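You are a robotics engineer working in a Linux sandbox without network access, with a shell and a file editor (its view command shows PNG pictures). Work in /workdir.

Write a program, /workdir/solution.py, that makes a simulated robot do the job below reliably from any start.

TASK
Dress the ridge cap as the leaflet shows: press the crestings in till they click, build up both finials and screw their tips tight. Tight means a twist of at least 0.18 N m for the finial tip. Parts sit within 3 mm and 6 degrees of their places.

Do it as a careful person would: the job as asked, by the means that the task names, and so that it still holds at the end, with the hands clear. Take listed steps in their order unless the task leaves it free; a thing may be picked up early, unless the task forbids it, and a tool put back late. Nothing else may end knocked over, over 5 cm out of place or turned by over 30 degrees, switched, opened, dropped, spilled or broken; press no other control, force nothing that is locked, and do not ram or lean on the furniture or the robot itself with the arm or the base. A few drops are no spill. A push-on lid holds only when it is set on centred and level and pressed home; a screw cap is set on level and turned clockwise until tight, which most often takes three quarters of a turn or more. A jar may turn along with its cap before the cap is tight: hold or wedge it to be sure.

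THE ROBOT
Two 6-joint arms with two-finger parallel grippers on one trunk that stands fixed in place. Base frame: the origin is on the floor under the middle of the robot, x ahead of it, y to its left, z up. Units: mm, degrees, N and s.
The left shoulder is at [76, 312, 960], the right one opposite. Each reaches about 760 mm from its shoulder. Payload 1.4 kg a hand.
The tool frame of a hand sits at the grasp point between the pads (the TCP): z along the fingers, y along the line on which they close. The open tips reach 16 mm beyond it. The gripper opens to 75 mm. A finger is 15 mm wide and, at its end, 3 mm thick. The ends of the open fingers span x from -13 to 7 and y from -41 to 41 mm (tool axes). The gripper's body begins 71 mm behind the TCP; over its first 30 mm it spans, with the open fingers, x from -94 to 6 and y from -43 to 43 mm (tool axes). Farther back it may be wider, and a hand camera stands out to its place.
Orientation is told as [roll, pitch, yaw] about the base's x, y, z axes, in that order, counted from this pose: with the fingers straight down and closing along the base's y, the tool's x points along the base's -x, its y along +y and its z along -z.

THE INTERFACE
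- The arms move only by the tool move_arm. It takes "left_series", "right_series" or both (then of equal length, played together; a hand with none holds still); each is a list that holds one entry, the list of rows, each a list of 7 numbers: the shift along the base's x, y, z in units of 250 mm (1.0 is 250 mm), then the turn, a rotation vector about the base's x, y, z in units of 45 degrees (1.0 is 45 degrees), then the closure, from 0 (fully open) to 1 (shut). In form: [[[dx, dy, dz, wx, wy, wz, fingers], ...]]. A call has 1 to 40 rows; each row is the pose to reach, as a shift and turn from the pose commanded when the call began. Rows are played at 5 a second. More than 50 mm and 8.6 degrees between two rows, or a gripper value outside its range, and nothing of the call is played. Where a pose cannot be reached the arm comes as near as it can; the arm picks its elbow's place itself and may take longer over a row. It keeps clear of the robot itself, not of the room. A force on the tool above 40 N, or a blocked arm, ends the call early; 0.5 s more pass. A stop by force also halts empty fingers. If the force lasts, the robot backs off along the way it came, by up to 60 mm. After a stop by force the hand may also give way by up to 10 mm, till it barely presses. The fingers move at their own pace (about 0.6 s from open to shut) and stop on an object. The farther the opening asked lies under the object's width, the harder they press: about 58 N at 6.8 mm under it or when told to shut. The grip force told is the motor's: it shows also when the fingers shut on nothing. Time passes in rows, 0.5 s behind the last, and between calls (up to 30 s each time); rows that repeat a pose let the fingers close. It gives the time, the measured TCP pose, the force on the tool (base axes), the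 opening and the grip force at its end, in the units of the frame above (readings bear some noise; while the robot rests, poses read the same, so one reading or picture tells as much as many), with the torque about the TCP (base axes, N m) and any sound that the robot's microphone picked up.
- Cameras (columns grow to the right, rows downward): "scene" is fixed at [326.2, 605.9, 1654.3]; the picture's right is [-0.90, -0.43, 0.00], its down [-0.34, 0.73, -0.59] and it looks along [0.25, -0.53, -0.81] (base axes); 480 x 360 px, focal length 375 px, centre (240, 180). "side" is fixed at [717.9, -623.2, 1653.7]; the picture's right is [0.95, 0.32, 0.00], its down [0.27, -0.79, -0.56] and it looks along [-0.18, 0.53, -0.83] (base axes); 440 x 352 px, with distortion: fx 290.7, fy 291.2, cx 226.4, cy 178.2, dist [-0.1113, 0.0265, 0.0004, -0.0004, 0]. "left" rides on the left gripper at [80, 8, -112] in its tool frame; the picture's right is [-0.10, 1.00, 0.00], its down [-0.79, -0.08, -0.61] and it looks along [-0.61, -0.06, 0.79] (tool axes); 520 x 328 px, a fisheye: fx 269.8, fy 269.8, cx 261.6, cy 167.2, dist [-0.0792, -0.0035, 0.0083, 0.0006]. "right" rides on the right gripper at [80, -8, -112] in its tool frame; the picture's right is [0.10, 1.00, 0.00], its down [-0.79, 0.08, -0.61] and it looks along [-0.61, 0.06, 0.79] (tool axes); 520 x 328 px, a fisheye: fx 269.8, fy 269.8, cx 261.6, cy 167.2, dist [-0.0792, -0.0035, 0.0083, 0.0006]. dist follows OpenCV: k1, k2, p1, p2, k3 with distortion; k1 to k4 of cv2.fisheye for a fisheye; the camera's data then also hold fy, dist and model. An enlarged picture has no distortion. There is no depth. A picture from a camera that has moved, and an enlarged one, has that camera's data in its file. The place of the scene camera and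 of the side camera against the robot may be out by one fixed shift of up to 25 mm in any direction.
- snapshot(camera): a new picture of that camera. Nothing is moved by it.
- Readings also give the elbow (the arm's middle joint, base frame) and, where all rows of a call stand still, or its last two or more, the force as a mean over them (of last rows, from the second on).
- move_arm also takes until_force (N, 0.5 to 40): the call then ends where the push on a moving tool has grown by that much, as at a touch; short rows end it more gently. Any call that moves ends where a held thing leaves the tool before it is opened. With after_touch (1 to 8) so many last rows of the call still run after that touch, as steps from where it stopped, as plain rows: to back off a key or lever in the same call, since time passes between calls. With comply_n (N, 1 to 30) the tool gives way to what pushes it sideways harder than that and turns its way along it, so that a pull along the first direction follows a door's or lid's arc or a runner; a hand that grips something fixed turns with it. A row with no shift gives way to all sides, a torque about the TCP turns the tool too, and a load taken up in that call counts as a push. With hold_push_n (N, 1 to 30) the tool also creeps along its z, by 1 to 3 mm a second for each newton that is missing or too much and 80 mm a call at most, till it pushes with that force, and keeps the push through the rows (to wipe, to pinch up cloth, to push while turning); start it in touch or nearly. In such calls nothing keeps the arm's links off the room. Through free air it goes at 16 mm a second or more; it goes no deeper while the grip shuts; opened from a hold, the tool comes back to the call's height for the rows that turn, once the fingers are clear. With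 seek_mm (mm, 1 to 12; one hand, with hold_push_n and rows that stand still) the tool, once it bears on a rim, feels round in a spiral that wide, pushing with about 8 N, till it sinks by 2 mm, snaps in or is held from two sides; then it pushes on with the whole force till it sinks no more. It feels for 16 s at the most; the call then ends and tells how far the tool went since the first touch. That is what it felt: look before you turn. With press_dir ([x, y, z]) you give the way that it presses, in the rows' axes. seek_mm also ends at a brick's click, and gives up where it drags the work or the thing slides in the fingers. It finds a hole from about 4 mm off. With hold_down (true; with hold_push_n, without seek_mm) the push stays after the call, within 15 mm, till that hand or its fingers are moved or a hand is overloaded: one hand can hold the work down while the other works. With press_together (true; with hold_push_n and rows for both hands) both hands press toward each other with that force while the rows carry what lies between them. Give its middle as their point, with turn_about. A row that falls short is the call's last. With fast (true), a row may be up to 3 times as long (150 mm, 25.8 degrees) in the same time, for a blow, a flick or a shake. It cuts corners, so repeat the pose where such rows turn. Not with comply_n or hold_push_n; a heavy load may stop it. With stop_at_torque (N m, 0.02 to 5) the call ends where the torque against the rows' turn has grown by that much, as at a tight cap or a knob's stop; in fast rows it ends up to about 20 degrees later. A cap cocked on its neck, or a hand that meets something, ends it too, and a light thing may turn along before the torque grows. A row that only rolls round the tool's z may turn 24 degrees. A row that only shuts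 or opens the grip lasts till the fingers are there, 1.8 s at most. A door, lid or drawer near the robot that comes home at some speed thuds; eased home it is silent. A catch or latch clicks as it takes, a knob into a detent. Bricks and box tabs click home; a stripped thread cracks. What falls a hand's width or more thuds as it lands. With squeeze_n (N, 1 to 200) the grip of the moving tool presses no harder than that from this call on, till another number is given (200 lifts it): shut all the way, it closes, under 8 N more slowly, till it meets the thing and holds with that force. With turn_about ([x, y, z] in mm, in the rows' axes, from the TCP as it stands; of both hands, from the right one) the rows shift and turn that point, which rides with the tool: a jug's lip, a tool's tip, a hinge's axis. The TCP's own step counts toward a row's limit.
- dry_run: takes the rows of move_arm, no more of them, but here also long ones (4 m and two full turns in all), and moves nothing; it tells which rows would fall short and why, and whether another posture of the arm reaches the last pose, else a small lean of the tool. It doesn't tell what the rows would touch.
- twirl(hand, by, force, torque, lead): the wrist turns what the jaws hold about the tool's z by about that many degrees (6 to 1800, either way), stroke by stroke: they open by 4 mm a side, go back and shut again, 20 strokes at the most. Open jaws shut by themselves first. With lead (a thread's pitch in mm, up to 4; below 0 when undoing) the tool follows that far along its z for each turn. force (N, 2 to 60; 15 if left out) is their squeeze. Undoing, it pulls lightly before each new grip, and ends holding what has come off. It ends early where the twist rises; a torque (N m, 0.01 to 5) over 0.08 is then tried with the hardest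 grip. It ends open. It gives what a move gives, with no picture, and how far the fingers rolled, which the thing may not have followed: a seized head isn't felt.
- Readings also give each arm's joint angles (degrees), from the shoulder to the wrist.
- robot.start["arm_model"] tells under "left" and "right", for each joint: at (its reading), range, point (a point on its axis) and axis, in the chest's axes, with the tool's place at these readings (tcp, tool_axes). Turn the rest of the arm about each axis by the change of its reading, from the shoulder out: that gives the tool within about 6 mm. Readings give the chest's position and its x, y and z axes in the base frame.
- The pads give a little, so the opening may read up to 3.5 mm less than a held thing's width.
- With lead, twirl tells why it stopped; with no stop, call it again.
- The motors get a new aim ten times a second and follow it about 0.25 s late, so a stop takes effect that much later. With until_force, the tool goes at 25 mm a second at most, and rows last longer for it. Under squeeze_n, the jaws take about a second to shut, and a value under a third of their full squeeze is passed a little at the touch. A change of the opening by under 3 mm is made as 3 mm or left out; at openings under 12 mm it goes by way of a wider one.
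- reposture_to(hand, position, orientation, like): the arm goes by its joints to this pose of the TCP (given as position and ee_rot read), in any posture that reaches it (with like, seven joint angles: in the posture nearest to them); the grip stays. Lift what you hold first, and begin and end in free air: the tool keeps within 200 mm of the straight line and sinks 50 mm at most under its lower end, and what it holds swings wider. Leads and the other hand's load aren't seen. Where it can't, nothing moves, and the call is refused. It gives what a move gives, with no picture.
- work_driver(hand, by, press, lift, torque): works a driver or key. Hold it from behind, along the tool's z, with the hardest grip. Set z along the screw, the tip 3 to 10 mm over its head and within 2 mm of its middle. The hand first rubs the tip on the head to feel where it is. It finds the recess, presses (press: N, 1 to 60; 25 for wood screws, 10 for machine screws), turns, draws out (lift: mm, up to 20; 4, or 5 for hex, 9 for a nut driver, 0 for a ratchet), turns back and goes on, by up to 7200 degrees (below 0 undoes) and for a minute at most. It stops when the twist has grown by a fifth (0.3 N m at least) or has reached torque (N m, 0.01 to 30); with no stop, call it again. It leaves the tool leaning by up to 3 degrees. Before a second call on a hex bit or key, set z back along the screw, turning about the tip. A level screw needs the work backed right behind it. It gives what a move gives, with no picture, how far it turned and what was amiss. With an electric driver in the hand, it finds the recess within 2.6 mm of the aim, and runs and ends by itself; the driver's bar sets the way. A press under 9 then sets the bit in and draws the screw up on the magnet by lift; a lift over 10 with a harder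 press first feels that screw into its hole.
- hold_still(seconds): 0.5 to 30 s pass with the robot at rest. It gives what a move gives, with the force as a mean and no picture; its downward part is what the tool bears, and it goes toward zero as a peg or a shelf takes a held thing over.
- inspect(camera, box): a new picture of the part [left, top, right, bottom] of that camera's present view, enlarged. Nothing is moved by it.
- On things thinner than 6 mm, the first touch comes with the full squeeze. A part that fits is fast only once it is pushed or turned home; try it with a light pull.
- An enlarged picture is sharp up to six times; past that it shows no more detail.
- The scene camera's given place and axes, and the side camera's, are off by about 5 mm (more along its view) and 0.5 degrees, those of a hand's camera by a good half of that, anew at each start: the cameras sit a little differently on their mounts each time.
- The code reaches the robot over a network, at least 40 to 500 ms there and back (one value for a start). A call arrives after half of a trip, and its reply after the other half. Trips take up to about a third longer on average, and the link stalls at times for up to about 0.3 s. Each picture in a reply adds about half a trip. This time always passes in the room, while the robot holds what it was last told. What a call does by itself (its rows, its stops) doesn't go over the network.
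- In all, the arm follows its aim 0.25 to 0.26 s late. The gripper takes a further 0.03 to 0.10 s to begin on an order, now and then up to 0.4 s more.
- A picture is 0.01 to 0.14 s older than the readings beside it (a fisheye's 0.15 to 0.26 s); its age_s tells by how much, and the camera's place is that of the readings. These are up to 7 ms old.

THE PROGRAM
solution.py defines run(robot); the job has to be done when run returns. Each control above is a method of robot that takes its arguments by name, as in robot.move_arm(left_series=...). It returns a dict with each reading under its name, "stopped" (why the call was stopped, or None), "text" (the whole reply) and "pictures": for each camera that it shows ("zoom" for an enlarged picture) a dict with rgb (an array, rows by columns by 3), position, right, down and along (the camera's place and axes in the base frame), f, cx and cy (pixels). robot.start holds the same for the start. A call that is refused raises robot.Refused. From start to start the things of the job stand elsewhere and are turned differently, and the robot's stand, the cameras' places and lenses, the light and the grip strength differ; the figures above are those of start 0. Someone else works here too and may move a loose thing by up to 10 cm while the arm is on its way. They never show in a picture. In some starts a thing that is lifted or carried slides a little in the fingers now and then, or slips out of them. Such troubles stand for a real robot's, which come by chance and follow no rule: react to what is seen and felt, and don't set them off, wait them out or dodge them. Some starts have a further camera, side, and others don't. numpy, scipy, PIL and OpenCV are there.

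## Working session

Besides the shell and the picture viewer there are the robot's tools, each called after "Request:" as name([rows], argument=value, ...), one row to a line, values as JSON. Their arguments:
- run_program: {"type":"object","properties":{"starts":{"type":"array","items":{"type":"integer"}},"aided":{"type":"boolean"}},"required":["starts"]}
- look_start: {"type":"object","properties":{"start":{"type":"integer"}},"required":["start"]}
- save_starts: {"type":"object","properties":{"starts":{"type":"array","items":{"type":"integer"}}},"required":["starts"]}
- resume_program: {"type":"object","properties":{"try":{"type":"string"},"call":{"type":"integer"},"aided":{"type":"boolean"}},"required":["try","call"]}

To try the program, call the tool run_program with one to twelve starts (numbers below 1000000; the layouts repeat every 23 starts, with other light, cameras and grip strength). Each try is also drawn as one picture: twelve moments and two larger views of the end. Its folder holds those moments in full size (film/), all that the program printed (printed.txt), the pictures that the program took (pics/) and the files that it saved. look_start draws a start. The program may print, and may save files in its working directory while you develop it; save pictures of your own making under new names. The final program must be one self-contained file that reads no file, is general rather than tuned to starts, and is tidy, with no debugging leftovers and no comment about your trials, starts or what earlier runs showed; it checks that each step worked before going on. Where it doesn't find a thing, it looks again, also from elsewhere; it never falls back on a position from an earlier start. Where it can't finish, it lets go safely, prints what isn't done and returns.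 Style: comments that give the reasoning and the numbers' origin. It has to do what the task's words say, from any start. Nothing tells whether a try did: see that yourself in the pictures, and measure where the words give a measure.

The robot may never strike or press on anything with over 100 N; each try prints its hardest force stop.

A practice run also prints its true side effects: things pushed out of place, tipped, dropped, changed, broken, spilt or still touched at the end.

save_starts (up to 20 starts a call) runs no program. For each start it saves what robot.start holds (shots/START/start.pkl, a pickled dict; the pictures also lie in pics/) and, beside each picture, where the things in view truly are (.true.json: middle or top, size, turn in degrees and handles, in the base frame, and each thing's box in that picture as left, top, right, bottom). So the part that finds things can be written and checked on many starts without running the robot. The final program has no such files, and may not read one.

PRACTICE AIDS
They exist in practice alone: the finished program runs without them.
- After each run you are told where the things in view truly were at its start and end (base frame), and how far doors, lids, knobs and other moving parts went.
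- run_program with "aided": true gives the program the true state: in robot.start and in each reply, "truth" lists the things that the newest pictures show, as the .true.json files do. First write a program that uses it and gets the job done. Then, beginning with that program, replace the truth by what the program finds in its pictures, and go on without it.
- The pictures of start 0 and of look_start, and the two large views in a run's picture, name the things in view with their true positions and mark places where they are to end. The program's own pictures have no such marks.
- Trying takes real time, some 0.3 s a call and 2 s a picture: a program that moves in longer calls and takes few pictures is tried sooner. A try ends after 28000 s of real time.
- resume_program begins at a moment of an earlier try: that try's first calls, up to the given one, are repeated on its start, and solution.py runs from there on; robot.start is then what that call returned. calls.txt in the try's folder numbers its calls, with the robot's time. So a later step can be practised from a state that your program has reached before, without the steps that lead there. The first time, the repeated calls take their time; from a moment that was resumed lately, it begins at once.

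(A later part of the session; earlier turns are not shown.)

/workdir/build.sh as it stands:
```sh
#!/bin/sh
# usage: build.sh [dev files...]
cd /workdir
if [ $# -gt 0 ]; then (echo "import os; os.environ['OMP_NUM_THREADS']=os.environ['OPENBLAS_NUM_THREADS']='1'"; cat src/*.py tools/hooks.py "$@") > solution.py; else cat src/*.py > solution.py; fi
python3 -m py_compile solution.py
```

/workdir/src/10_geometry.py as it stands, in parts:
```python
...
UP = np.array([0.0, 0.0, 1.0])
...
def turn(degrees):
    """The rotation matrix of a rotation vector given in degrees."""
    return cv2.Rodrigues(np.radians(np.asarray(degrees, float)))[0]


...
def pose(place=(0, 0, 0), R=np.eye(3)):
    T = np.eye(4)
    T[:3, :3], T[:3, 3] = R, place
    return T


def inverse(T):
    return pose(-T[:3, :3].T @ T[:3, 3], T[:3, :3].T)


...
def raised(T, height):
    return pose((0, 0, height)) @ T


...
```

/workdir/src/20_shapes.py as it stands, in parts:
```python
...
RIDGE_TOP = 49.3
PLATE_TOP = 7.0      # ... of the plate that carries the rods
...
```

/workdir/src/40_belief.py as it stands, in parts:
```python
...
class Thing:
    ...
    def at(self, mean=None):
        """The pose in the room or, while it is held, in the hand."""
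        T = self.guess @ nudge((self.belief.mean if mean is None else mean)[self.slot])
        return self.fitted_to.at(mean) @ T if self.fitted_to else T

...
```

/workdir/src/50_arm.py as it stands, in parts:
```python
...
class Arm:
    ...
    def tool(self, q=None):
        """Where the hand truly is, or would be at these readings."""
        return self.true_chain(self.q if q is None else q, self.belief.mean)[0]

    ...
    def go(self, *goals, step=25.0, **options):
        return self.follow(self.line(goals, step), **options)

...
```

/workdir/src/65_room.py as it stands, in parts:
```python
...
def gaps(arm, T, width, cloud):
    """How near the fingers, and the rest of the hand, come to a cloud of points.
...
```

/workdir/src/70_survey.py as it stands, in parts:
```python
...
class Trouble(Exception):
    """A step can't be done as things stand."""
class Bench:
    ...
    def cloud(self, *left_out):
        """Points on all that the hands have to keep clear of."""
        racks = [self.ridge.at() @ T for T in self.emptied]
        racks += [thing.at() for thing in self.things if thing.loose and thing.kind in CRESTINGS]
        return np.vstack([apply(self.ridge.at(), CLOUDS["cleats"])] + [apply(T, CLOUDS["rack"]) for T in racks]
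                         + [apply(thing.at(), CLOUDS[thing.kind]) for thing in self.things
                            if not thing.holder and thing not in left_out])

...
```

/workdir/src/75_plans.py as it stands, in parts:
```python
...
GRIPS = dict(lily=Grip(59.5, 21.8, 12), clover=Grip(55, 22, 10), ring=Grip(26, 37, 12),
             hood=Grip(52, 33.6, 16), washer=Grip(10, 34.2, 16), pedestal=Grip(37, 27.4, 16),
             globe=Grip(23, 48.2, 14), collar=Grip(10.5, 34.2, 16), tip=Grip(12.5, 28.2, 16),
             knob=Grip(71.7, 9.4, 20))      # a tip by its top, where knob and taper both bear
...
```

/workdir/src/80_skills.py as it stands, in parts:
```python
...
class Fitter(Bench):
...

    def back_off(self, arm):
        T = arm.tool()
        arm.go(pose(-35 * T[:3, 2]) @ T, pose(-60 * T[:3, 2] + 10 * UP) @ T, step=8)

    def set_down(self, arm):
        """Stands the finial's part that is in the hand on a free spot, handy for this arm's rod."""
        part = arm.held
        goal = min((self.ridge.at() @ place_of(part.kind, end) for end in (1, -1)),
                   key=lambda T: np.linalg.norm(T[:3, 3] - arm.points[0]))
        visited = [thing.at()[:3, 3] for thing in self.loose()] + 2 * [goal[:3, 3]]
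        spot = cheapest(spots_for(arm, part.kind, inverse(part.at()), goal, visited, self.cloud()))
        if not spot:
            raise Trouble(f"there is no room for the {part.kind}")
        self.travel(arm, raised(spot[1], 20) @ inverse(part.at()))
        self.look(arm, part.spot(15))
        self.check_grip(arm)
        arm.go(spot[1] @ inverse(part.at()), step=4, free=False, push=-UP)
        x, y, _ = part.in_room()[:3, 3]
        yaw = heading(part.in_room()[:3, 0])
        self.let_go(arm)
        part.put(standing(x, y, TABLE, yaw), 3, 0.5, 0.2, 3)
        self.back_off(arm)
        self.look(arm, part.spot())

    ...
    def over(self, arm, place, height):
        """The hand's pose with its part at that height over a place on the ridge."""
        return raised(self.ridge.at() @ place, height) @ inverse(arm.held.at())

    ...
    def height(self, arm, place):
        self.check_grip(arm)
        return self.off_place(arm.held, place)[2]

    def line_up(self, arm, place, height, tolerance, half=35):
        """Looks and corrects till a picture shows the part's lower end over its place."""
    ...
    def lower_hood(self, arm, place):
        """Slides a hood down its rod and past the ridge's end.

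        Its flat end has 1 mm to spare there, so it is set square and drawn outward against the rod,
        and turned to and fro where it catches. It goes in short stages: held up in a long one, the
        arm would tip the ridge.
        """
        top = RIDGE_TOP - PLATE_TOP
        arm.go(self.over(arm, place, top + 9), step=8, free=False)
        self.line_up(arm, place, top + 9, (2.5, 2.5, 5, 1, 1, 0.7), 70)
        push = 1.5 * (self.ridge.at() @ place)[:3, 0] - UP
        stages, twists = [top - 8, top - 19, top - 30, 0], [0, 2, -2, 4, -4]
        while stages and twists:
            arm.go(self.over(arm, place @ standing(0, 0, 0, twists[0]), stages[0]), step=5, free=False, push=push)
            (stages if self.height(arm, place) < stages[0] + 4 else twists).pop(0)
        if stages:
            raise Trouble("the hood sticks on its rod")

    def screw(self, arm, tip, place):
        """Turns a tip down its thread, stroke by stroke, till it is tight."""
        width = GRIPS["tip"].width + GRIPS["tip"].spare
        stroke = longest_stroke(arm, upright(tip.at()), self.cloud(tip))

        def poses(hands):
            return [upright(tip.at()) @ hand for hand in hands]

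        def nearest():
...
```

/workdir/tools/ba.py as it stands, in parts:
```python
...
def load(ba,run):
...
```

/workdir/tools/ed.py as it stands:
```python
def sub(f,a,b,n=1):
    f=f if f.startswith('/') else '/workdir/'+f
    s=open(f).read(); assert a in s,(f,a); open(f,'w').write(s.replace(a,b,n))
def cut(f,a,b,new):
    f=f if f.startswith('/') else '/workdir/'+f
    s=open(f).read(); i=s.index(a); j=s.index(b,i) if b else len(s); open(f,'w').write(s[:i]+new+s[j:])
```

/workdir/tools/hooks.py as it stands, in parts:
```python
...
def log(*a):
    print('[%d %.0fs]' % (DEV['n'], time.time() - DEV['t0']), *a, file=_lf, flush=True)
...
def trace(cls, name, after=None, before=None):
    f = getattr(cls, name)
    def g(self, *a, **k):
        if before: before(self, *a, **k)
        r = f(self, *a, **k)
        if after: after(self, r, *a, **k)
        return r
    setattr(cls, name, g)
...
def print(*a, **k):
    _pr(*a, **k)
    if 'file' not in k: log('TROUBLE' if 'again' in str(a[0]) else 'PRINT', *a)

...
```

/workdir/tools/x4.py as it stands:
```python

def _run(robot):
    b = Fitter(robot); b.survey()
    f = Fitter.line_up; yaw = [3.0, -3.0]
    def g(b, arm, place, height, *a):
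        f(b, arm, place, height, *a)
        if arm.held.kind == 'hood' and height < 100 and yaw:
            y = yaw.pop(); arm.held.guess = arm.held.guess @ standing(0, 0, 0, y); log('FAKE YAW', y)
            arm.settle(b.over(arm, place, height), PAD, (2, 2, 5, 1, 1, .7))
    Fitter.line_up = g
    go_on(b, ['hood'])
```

Request:
run_program(starts=[56,53,27,47], aided=true)

```text
start 56: the program ran to its end; ended at 230 s after 178 calls; force stops 0; side effects: none; picture: runs/048_start56/film.png
truly, at the start (base frame, mm): end hood middle [691.0, 341.0, 767.0], turned 102.0 degrees; weather washer middle [561.0, 283.0, 744.0], turned 85.0 degrees; finial pedestal middle [549.0, 198.0, 758.0], turned 94.0 degrees; finial globe middle [701.0, 249.0, 762.0], turned 94.0 degrees; finial collar middle [574.0, 345.0, 746.0], turned 93.0 degrees; end hood middle [676.0, -413.0, 767.0], turned -119.0 degrees; weather washer middle [589.0, -521.0, 744.0], turned -114.0 degrees; finial pedestal middle [455.0, -407.0, 758.0], turned -67.0 degrees; finial globe middle [531.0, -325.0, 762.0], turned -101.0 degrees; finial collar middle [450.0, -263.0, 746.0], turned -72.0 degrees; lily cresting middle [458.0, 60.0, 793.0], turned -93.0 degrees; clover cresting middle [454.0, -12.0, 783.0], turned -93.0 degrees; ring cresting middle [463.0, 132.0, 774.0], turned -93.0 degrees; finial tip middle [445.0, 396.0, 779.0], turned -127.0 degrees; lily cresting middle [543.0, -247.0, 793.0], turned -86.0 degrees; clover cresting middle [533.0, -103.0, 783.0], turned -86.0 degrees
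truly, at the end (base frame, mm): end hood middle [669.0, 144.0, 775.0], turned 92.0 degrees; weather washer middle [561.0, 283.0, 744.0], turned 85.0 degrees; finial pedestal middle [549.0, 198.0, 758.0], turned 94.0 degrees; finial globe middle [701.0, 249.0, 762.0], turned 94.0 degrees; finial collar middle [574.0, 345.0, 746.0], turned 93.0 degrees; end hood middle [670.0, -244.0, 775.0], turned -91.0 degrees; weather washer middle [589.0, -521.0, 744.0], turned -114.0 degrees; finial pedestal middle [455.0, -407.0, 758.0], turned -67.0 degrees; finial globe middle [531.0, -325.0, 762.0], turned -101.0 degrees; finial collar middle [450.0, -263.0, 746.0], turned -72.0 degrees; lily cresting middle [458.0, 60.0, 793.0], turned -93.0 degrees; clover cresting middle [454.0, -12.0, 783.0], turned -93.0 degrees; ring cresting middle [463.0, 132.0, 774.0], turned -93.0 degrees; finial tip middle [445.0, 396.0, 779.0], turned -127.0 degrees; lily cresting middle [543.0, -247.0, 793.0], turned -86.0 degrees; clover cresting middle [533.0, -103.0, 783.0], turned -86.0 degrees

start 53: the program ran to its end; ended at 203 s after 168 calls; force stops 0; side effects: none; picture: runs/048_start53/film.png
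truly, at the start (base frame, mm): end hood middle [758.0, 357.0, 767.0], turned 107.0 degrees; weather washer middle [477.0, 251.0, 744.0], turned 68.0 degrees; finial pedestal middle [564.0, 263.0, 758.0], turned 67.0 degrees; finial globe middle [640.0, 278.0, 762.0], turned 74.0 degrees; finial collar middle [501.0, 348.0, 746.0], turned 66.0 degrees; end hood middle [681.0, -483.0, 767.0], turned -98.0 degrees; weather washer middle [537.0, -438.0, 744.0], turned -95.0 degrees; finial pedestal middle [468.0, -448.0, 758.0], turned -91.0 degrees; finial globe middle [630.0, -383.0, 762.0], turned -87.0 degrees; finial collar middle [578.0, -253.0, 746.0], turned -90.0 degrees; lily cresting middle [471.0, 70.0, 793.0], turned -80.0 degrees; clover cresting middle [483.0, -1.0, 783.0], turned -80.0 degrees; ring cresting middle [459.0, 141.0, 774.0], turned -80.0 degrees; finial tip middle [603.0, 425.0, 779.0], turned -103.0 degrees; lily cresting middle [512.0, -233.0, 793.0], turned -93.0 degrees; clover cresting middle [520.0, -89.0, 783.0], turned -93.0 degrees
truly, at the end (base frame, mm): end hood middle [670.0, 144.0, 775.0], turned 88.0 degrees; weather washer middle [477.0, 251.0, 744.0], turned 68.0 degrees; finial pedestal middle [564.0, 263.0, 758.0], turned 67.0 degrees; finial globe middle [640.0, 278.0, 762.0], turned 74.0 degrees; finial collar middle [501.0, 348.0, 746.0], turned 66.0 degrees; end hood middle [671.0, -243.0, 775.0], turned -89.0 degrees; weather washer middle [537.0, -438.0, 744.0], turned -95.0 degrees; finial pedestal middle [468.0, -448.0, 758.0], turned -91.0 degrees; finial globe middle [630.0, -383.0, 762.0], turned -87.0 degrees; finial collar middle [578.0, -253.0, 746.0], turned -90.0 degrees; lily cresting middle [471.0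, 70.0, 793.0], turned -80.0 degrees; clover cresting middle [483.0, -1.0, 783.0], turned -80.0 degrees; ring cresting middle [459.0, 141.0, 774.0], turned -80.0 degrees; finial tip middle [603.0, 425.0, 779.0], turned -103.0 degrees; lily cresting middle [512.0, -233.0, 793.0], turned -93.0 degrees; clover cresting middle [520.0, -89.0, 783.0], turned -93.0 degrees

start 27: the program ran to its end; ended at 610 s after 467 calls; force stops 0; side effects: none; picture: runs/048_start27/film.png
truly, at the start (base frame, mm): end hood middle [792.0, 262.0, 767.0], turned 76.0 degrees; weather washer middle [474.0, 231.0, 744.0], turned 71.0 degrees; finial pedestal middle [576.0, 282.0, 758.0], turned 81.0 degrees; finial globe middle [639.0, 364.0, 762.0], turned 103.0 degrees; finial collar middle [459.0, 306.0, 746.0], turned 58.0 degrees; end hood middle [811.0, -459.0, 767.0], turned -58.0 degrees; weather washer middle [555.0, -495.0, 744.0], turned -68.0 degrees; finial pedestal middle [460.0, -403.0, 758.0], turned -82.0 degrees; finial globe middle [635.0, -377.0, 762.0], turned -66.0 degrees; finial collar middle [509.0, -331.0, 746.0], turned -54.0 degrees; lily cresting middle [479.0, 89.0, 793.0], turned -70.0 degrees; clover cresting middle [504.0, 22.0, 783.0], turned -70.0 degrees; ring cresting middle [455.0, 157.0, 774.0], turned -70.0 degrees; finial tip middle [560.0, 399.0, 779.0], turned -99.0 degrees; lily cresting middle [504.0, -229.0, 793.0], turned -80.0 degrees; clover cresting middle [478.0, -87.0, 783.0], turned -80.0 degrees
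truly, at the end (base frame, mm): end hood middle [669.0, 144.0, 775.0], turned 88.0 degrees; weather washer middle [474.0, 231.0, 744.0], turned 71.0 degrees; finial pedestal middle [576.0, 282.0, 758.0], turned 81.0 degrees; finial globe middle [639.0, 364.0, 762.0], turned 103.0 degrees; finial collar middle [459.0, 306.0, 746.0], turned 58.0 degrees; end hood middle [671.0, -243.0, 775.0], turned -89.0 degrees; weather washer middle [555.0, -495.0, 744.0], turned -68.0 degrees; finial pedestal middle [460.0, -403.0, 758.0], turned -82.0 degrees; finial globe middle [635.0, -377.0, 762.0], turned -66.0 degrees; finial collar middle [509.0, -331.0, 746.0], turned -54.0 degrees; lily cresting middle [468.0, 85.0, 793.0], turned -73.0 degrees; clover cresting middle [491.0, 17.0, 783.0], turned -72.0 degrees; ring cresting middle [447.0, 154.0, 774.0], turned -73.0 degrees; finial tip middle [604.0, 456.0, 779.0], turned -94.0 degrees; lily cresting middle [504.0, -229.0, 793.0], turned -80.0 degrees; clover cresting middle [478.0, -87.0, 783.0], turned -80.0 degrees
Trying again: the hood sticks on its rod.
Trying again: the hood sticks on its rod.

start 47: the program ran to its end; ended at 197 s after 177 calls; force stops 0; side effects: none; picture: runs/048_start47/film.png
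truly, at the start (base frame, mm): end hood middle [737.0, 316.0, 767.0], turned 76.0 degrees; weather washer middle [450.0, 264.0, 744.0], turned 91.0 degrees; finial pedestal middle [573.0, 277.0, 758.0], turned 98.0 degrees; finial globe middle [581.0, 378.0, 762.0], turned 124.0 degrees; finial collar middle [500.0, 338.0, 746.0], turned 74.0 degrees; end hood middle [685.0, -429.0, 767.0], turned -64.0 degrees; weather washer middle [550.0, -428.0, 744.0], turned -87.0 degrees; finial pedestal middle [478.0, -451.0, 758.0], turned -119.0 degrees; finial globe middle [558.0, -327.0, 762.0], turned -85.0 degrees; finial collar middle [436.0, -308.0, 746.0], turned -92.0 degrees; lily cresting middle [548.0, 81.0, 793.0], turned -99.0 degrees; clover cresting middle [536.0, 10.0, 783.0], turned -99.0 degrees; ring cresting middle [559.0, 152.0, 774.0], turned -99.0 degrees; finial tip middle [612.0, 449.0, 779.0], turned -66.0 degrees; lily cresting middle [558.0, -231.0, 793.0], turned -70.0 degrees; clover cresting middle [509.0, -96.0, 783.0], turned -70.0 degrees
truly, at the end (base frame, mm): end hood middle [669.0, 144.0, 775.0], turned 91.0 degrees; weather washer middle [450.0, 264.0, 744.0], turned 91.0 degrees; finial pedestal middle [573.0, 277.0, 758.0], turned 98.0 degrees; finial globe middle [581.0, 378.0, 762.0], turned 124.0 degrees; finial collar middle [500.0, 338.0, 746.0], turned 74.0 degrees; end hood middle [669.0, -244.0, 775.0], turned -92.0 degrees; weather washer middle [550.0, -428.0, 744.0], turned -87.0 degrees; finial pedestal middle [478.0, -451.0, 758.0], turned -119.0 degrees; finial globe middle [558.0, -327.0, 762.0], turned -85.0 degrees; finial collar middle [436.0, -308.0, 746.0], turned -92.0 degrees; lily cresting middle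 [548.0, 81.0, 793.0], turned -99.0 degrees; clover cresting middle [536.0, 10.0, 783.0], turned -99.0 degrees; ring cresting middle [559.0, 152.0, 774.0], turned -99.0 degrees; finial tip middle [612.0, 449.0, 779.0], turned -66.0 degrees; lily cresting middle [558.0, -230.0, 793.0], turned -70.0 degrees; clover cresting middle [494.0, -100.0, 785.0], turned -70.0 degrees
```

```bash
cd /workdir; W=160 ./E 048 "LOWER|TROUBLE|MOVED" | sed 's/ F \[[^]]*\]//' | cut -c1-130; python3 - <<'EOF'
import pickle,numpy as np,re
np.set_printoptions(precision=1,suppress=True)
M=pickle.load(open('/workdir/runs/048_start27/moves.pkl','rb'))
ns=[int(l[1:].split()[0]) for l in open('/workdir/runs/048_start27/log.txt') if 'sticks' in l]
for n in ns:
  for m in M:
    if n-8<=m['n']<=n: print('  ',m['n'],m['by'],m['tool'][:3,3],m['w'],m['F'],m['M'],m['done'])
EOF
```

```text
== runs/048_start27
[114 144s] MOVED end hood [756. 258. 767.] yaw 76 tilt 0
[195 254s] TROUBLE Trying again: the hood sticks on its rod.
[234 311s] TROUBLE Trying again: the hood sticks on its rod.
[282 394s] LOWER_HOOD hood off [ 2.63 -1.48 -0.78] [-0.22 0.17 0.35] w 31 J3 77 [668, 143, 776] yaw 90 tilt 1 z [747, 805] err [ 6
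[285 398s] MOVED lily cresting [461. 83. 794.] yaw -72 tilt 12
[285 398s] MOVED clover cresting [492. 17. 783.] yaw -72 tilt 0
[285 398s] MOVED ring cresting [448. 154. 774.] yaw -73 tilt 0
[289 402s] MOVED lily cresting [468. 85. 793.] yaw -73 tilt 0
[331 450s] MOVED end hood [ 772. -455. 767.] yaw -55 tilt 0
[459 601s] LOWER_HOOD hood off [ 3.89 -0.45 -0.25] [-0.12 -0.3 -0.41] w 30.7 J3 82 [671, -243, 775] yaw -89 tilt 0 z [748, 803] er
== runs/048_start47
[110 144s] LOWER_HOOD hood off [ 3.34 -0.39 -0.46] [-0.1 -0.37 0.08] w 33 J3 79 [669, 144, 777] yaw 91 tilt 2 z [747, 806] err [-6
[168 219s] LOWER_HOOD hood off [3.46 0.56 1.8 ] [ 0.09 -0.83 -0.06] w 32.6 J3 70 [669, -244, 778] yaw -92 tilt 0 z [750, 805] err 
[171 224s] MOVED clover cresting [ 494. -100. 785.] yaw -70 tilt 29
== runs/048_start53
[103 140s] LOWER_HOOD hood off [ 3.72 0.16 -1.76] [ 0.03 -0.51 0.43] w 30.8 J3 91 [670, 144, 775] yaw 88 tilt 0 z [748, 803] err [
[160 217s] LOWER_HOOD hood off [ 2.98 0.47 -1.85] [-0.11 -0.14 -0.53] w 31 J3 94 [671, -243, 775] yaw -89 tilt 0 z [748, 802] err 
== runs/048_start56
[110 149s] LOWER_HOOD hood off [ 3.97 0.76 -1.76] [ 0.23 -0.66 -0. ] w 32.9 J3 85 [669, 144, 776] yaw 92 tilt 1 z [748, 804] err [
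[170 230s] LOWER_HOOD hood off [ 4.42 1.64 -0.52] [-0.06 -0.64 1.21] w 32.8 J3 78 [670, -244, 777] yaw -91 tilt 2 z [748, 806] err
   187 follow [673.7 120.3 858.6] 32.2 [-2.6, 2.0, -0.4] [-0.04, -0.05, -0.02] True
   188 follow [674.4 124.5 845.5] 32.2 [-2.0, 0.2, 3.3] [-0.13, 0.18, -0.05] True
   189 follow [674.3 124.1 845.4] 32.2 [-2.2, 0.4, 1.3] [-0.08, 0.08, -0.07] True
   190 follow [674.8 124.9 845.1] 32.2 [2.4, -1.9, -0.8] [-0.01, -0.01, 0.07] True
   191 follow [673.5 122.6 839.8] 32.2 [-1.7, 1.1, 1.0] [0.21, 0.01, -0.25] True
   192 follow [675.3 124.5 832.8] 31.7 [-1.1, -0.4, 2.5] [0.17, 0.08, -0.14] True
   193 follow [675.3 124.3 825.7] 31.7 [-3.6, 2.0, 3.6] [0.14, 0.13, -0.34] True
   194 follow [675.7 125.2 821. ] 31.7 [8.9, -6.5, -3.2] [0.67, 0.1, 0.89] True
   195 follow [675.7 123.5 817. ] 31.7 [-2.7, -3.4, 4.7] [0.22, 0.26, 0.5] True
   227 follow [675.  121.5 863. ] 31.7 [2.9, -1.1, -2.1] [0.03, 0.02, 0.03] True
   228 follow [673.9 120.4 859.7] 31.7 [2.4, -0.1, -0.4] [0.06, -0.01, -0.02] True
   229 follow [673.8 122.1 843.7] 31.7 [-2.3, 0.0, 4.5] [-0.1, 0.26, -0.01] True
   230 follow [677.  122.8 843.5] 31.4 [-6.4, 1.1, 5.4] [-0.09, 0.19, -0.07] True
   231 follow [676.9 124.1 843.1] 31.2 [-6.5, 0.2, 5.4] [-0.12, 0.11, -0.08] True
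   232 follow [677.9 124.  844.2] 31.2 [-2.5, -1.5, 5.4] [0.04, 0.02, 0.17] True
   233 follow [677.  122.8 842.9] 31.2 [-5.9, 1.0, 4.5] [-0.07, -0.02, -0.09] True
   234 follow [677.9 124.4 845.4] 31.0 [2.6, -2.0, 1.0] [-0.01, -0.01, 0.06] True
```

```bash
cd /workdir; cat > /tmp/e4.py <<'EOF'
from ed import *
f='src/80_skills.py'
cut(f, '''        Its flat end has 1 mm''', '''    def screw(self''', '''        Its flat end has 1 mm to spare there, so it is set square, drawn outward against the rod and
        tilted away; where it still catches, it is turned to and fro. It goes in short stages: held
        up in a long one, the arm would tip the ridge.
        """
        top, neck = RIDGE_TOP - PLATE_TOP, pose(GRIPS["hood"].height * UP)
        arm.go(self.over(arm, place, top + 9), step=8, free=False)
        self.line_up(arm, place, top + 9, (2.5, 2.5, 5, 1, 1, 0.7), 70)
        push = 1.5 * (self.ridge.at() @ place)[:3, 0] - UP
        for tilt, twist in ((1.5, 0), (3, 0), (3, 3), (3, -3), (0, 0)):
            before = np.inf
            while 2.5 < (height := self.height(arm, place)) < before - 2:
                swing = neck @ pose(R=turn(np.multiply((0, -tilt, twist), min(height / top, 1)))) @ inverse(neck)
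                arm.go(self.over(arm, place @ swing, max(height - 13, -3)), step=5, free=False, push=push)
                before = height
        if self.height(arm, place) > 6:
            raise Trouble("the hood sticks on its rod")

''')
cut(f, '''    def back_off(self''', '''    def set_down(self''', '''    def back_off(self, arm):
        """Draws the open hand back from a part, or straight up if something stands behind it."""
        T = arm.tool()
        path = [pose(-35 * T[:3, 2]) @ T, pose(-60 * T[:3, 2] + 10 * UP) @ T]
        if min(gaps(arm, B, arm.width, self.cloud())[1] for B in path) < 10:
            path = [raised(T, 45)]
        arm.go(*path, step=8)

''')
EOF
PYTHONPATH=tools python3 /tmp/e4.py; cat >> tools/x4.py <<'EOF'
trace(Fitter, 'back_off', lambda b, r, arm: log('BACKED', arm.tool()[:3, 3]), lambda b, arm: log('BACK', arm.tool()[:3, 3]))
EOF
./build.sh tools/x4.py && echo ok
```

```text
ok
```

Request:
run_program(starts=[50,27,47], aided=true)

```text
start 50: the program ran to its end; ended at 520 s after 359 calls; force stops 0; side effects: none; picture: runs/049_start50/film.png
truly, at the start (base frame, mm): end hood middle [792.0, 262.0, 767.0], turned 76.0 degrees; weather washer middle [474.0, 231.0, 744.0], turned 71.0 degrees; finial pedestal middle [576.0, 282.0, 758.0], turned 81.0 degrees; finial globe middle [639.0, 364.0, 762.0], turned 103.0 degrees; finial collar middle [459.0, 306.0, 746.0], turned 58.0 degrees; end hood middle [811.0, -459.0, 767.0], turned -58.0 degrees; weather washer middle [555.0, -495.0, 744.0], turned -68.0 degrees; finial pedestal middle [460.0, -403.0, 758.0], turned -82.0 degrees; finial globe middle [635.0, -377.0, 762.0], turned -66.0 degrees; finial collar middle [509.0, -331.0,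 746.0], turned -54.0 degrees; lily cresting middle [479.0, 89.0, 793.0], turned -70.0 degrees; clover cresting middle [504.0, 22.0, 783.0], turned -70.0 degrees; ring cresting middle [455.0, 157.0, 774.0], turned -70.0 degrees; finial tip middle [560.0, 399.0, 779.0], turned -99.0 degrees; lily cresting middle [504.0, -229.0, 793.0], turned -80.0 degrees; clover cresting middle [478.0, -87.0, 783.0], turned -80.0 degrees
truly, at the end (base frame, mm): end hood middle [669.0, 144.0, 775.0], turned 92.0 degrees; weather washer middle [474.0, 231.0, 744.0], turned 71.0 degrees; finial pedestal middle [576.0, 282.0, 758.0], turned 81.0 degrees; finial globe middle [639.0, 364.0, 762.0], turned 103.0 degrees; finial collar middle [459.0, 306.0, 746.0], turned 58.0 degrees; end hood middle [669.0, -244.0, 775.0], turned -92.0 degrees; weather washer middle [555.0, -495.0, 744.0], turned -68.0 degrees; finial pedestal middle [460.0, -403.0, 758.0], turned -82.0 degrees; finial globe middle [635.0, -377.0, 762.0], turned -66.0 degrees; finial collar middle [509.0, -331.0, 746.0], turned -54.0 degrees; lily cresting middle [479.0, 89.0, 793.0], turned -70.0 degrees; clover cresting middle [504.0, 22.0, 783.0], turned -70.0 degrees; ring cresting middle [455.0, 157.0, 774.0], turned -70.0 degrees; finial tip middle [577.0, 444.0, 779.0], turned -91.0 degrees; lily cresting middle [504.0, -229.0, 793.0], turned -80.0 degrees; clover cresting middle [478.0, -87.0, 783.0], turned -80.0 degrees

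start 27: the program ran to its end; ended at 505 s after 395 calls; force stops 0; side effects: none; picture: runs/049_start27/film.png
truly, at the start (base frame, mm): end hood middle [792.0, 262.0, 767.0], turned 76.0 degrees; weather washer middle [474.0, 231.0, 744.0], turned 71.0 degrees; finial pedestal middle [576.0, 282.0, 758.0], turned 81.0 degrees; finial globe middle [639.0, 364.0, 762.0], turned 103.0 degrees; finial collar middle [459.0, 306.0, 746.0], turned 58.0 degrees; end hood middle [811.0, -459.0, 767.0], turned -58.0 degrees; weather washer middle [555.0, -495.0, 744.0], turned -68.0 degrees; finial pedestal middle [460.0, -403.0, 758.0], turned -82.0 degrees; finial globe middle [635.0, -377.0, 762.0], turned -66.0 degrees; finial collar middle [509.0, -331.0, 746.0], turned -54.0 degrees; lily cresting middle [479.0, 89.0, 793.0], turned -70.0 degrees; clover cresting middle [504.0, 22.0, 783.0], turned -70.0 degrees; ring cresting middle [455.0, 157.0, 774.0], turned -70.0 degrees; finial tip middle [560.0, 399.0, 779.0], turned -99.0 degrees; lily cresting middle [504.0, -229.0, 793.0], turned -80.0 degrees; clover cresting middle [478.0, -87.0, 783.0], turned -80.0 degrees
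truly, at the end (base frame, mm): end hood middle [670.0, 144.0, 775.0], turned 92.0 degrees; weather washer middle [474.0, 231.0, 744.0], turned 71.0 degrees; finial pedestal middle [576.0, 282.0, 758.0], turned 81.0 degrees; finial globe middle [639.0, 364.0, 762.0], turned 103.0 degrees; finial collar middle [459.0, 306.0, 746.0], turned 58.0 degrees; end hood middle [669.0, -244.0, 775.0], turned -92.0 degrees; weather washer middle [555.0, -495.0, 744.0], turned -68.0 degrees; finial pedestal middle [460.0, -403.0, 758.0], turned -82.0 degrees; finial globe middle [635.0, -377.0, 762.0], turned -66.0 degrees; finial collar middle [509.0, -331.0, 746.0], turned -54.0 degrees; lily cresting middle [479.0, 89.0, 793.0], turned -70.0 degrees; clover cresting middle [504.0, 22.0, 783.0], turned -70.0 degrees; ring cresting middle [455.0, 157.0, 774.0], turned -70.0 degrees; finial tip middle [601.0, 457.0, 779.0], turned -95.0 degrees; lily cresting middle [504.0, -229.0, 793.0], turned -80.0 degrees; clover cresting middle [478.0, -87.0, 783.0], turned -80.0 degrees

start 47: the program ran to its end; ended at 197 s after 179 calls; force stops 0; side effects: none; picture: runs/049_start47/film.png
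truly, at the start (base frame, mm): end hood middle [737.0, 316.0, 767.0], turned 76.0 degrees; weather washer middle [450.0, 264.0, 744.0], turned 91.0 degrees; finial pedestal middle [573.0, 277.0, 758.0], turned 98.0 degrees; finial globe middle [581.0, 378.0, 762.0], turned 124.0 degrees; finial collar middle [500.0, 338.0, 746.0], turned 74.0 degrees; end hood middle [685.0, -429.0, 767.0], turned -64.0 degrees; weather washer middle [550.0, -428.0, 744.0], turned -87.0 degrees; finial pedestal middle [478.0, -451.0, 758.0], turned -119.0 degrees; finial globe middle [558.0, -327.0, 762.0], turned -85.0 degrees; finial collar middle [436.0, -308.0, 746.0], turned -92.0 degrees; lily cresting middle [548.0, 81.0, 793.0], turned -99.0 degrees; clover cresting middle [536.0, 10.0, 783.0], turned -99.0 degrees; ring cresting middle [559.0, 152.0, 774.0], turned -99.0 degrees; finial tip middle [612.0, 449.0, 779.0], turned -66.0 degrees; lily cresting middle [558.0, -231.0, 793.0], turned -70.0 degrees; clover cresting middle [509.0, -96.0, 783.0], turned -70.0 degrees
truly, at the end (base frame, mm): end hood middle [669.0, 144.0, 775.0], turned 92.0 degrees; weather washer middle [450.0, 264.0, 744.0], turned 91.0 degrees; finial pedestal middle [573.0, 277.0, 758.0], turned 98.0 degrees; finial globe middle [581.0, 378.0, 762.0], turned 124.0 degrees; finial collar middle [500.0, 338.0, 746.0], turned 74.0 degrees; end hood middle [669.0, -244.0, 775.0], turned -92.0 degrees; weather washer middle [550.0, -428.0, 744.0], turned -87.0 degrees; finial pedestal middle [478.0, -451.0, 758.0], turned -119.0 degrees; finial globe middle [558.0, -327.0, 762.0], turned -85.0 degrees; finial collar middle [436.0, -308.0, 746.0], turned -92.0 degrees; lily cresting middle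 [548.0, 81.0, 793.0], turned -99.0 degrees; clover cresting middle [536.0, 10.0, 783.0], turned -99.0 degrees; ring cresting middle [559.0, 152.0, 774.0], turned -99.0 degrees; finial tip middle [612.0, 449.0, 779.0], turned -66.0 degrees; lily cresting middle [558.0, -231.0, 793.0], turned -70.0 degrees; clover cresting middle [509.0, -96.0, 783.0], turned -70.0 degrees
```

```bash
cd /workdir; ls; cat build.sh; cat tools/x1.py; wc -l src/*
```

```text
E
F
L
__pycache__
build.sh
pics
runs
shots
solution.py
src
start0
tools
v
#!/bin/sh
# usage: build.sh [dev files...]
cd /workdir
if [ $# -gt 0 ]; then (echo "import os; os.environ['OMP_NUM_THREADS']=os.environ['OPENBLAS_NUM_THREADS']='1'"; cat src/*.py tools/hooks.py "$@") > solution.py; else cat src/*.py > solution.py; fi
python3 -m py_compile solution.py

   10 src/00_head.py
  173 src/10_geometry.py
  113 src/20_shapes.py
  137 src/30_pictures.py
   77 src/40_belief.py
  275 src/50_arm.py
  197 src/60_eyes.py
   79 src/65_room.py
  298 src/70_survey.py
  170 src/75_plans.py
  433 src/80_skills.py
   14 src/90_job.py
 1976 total
```

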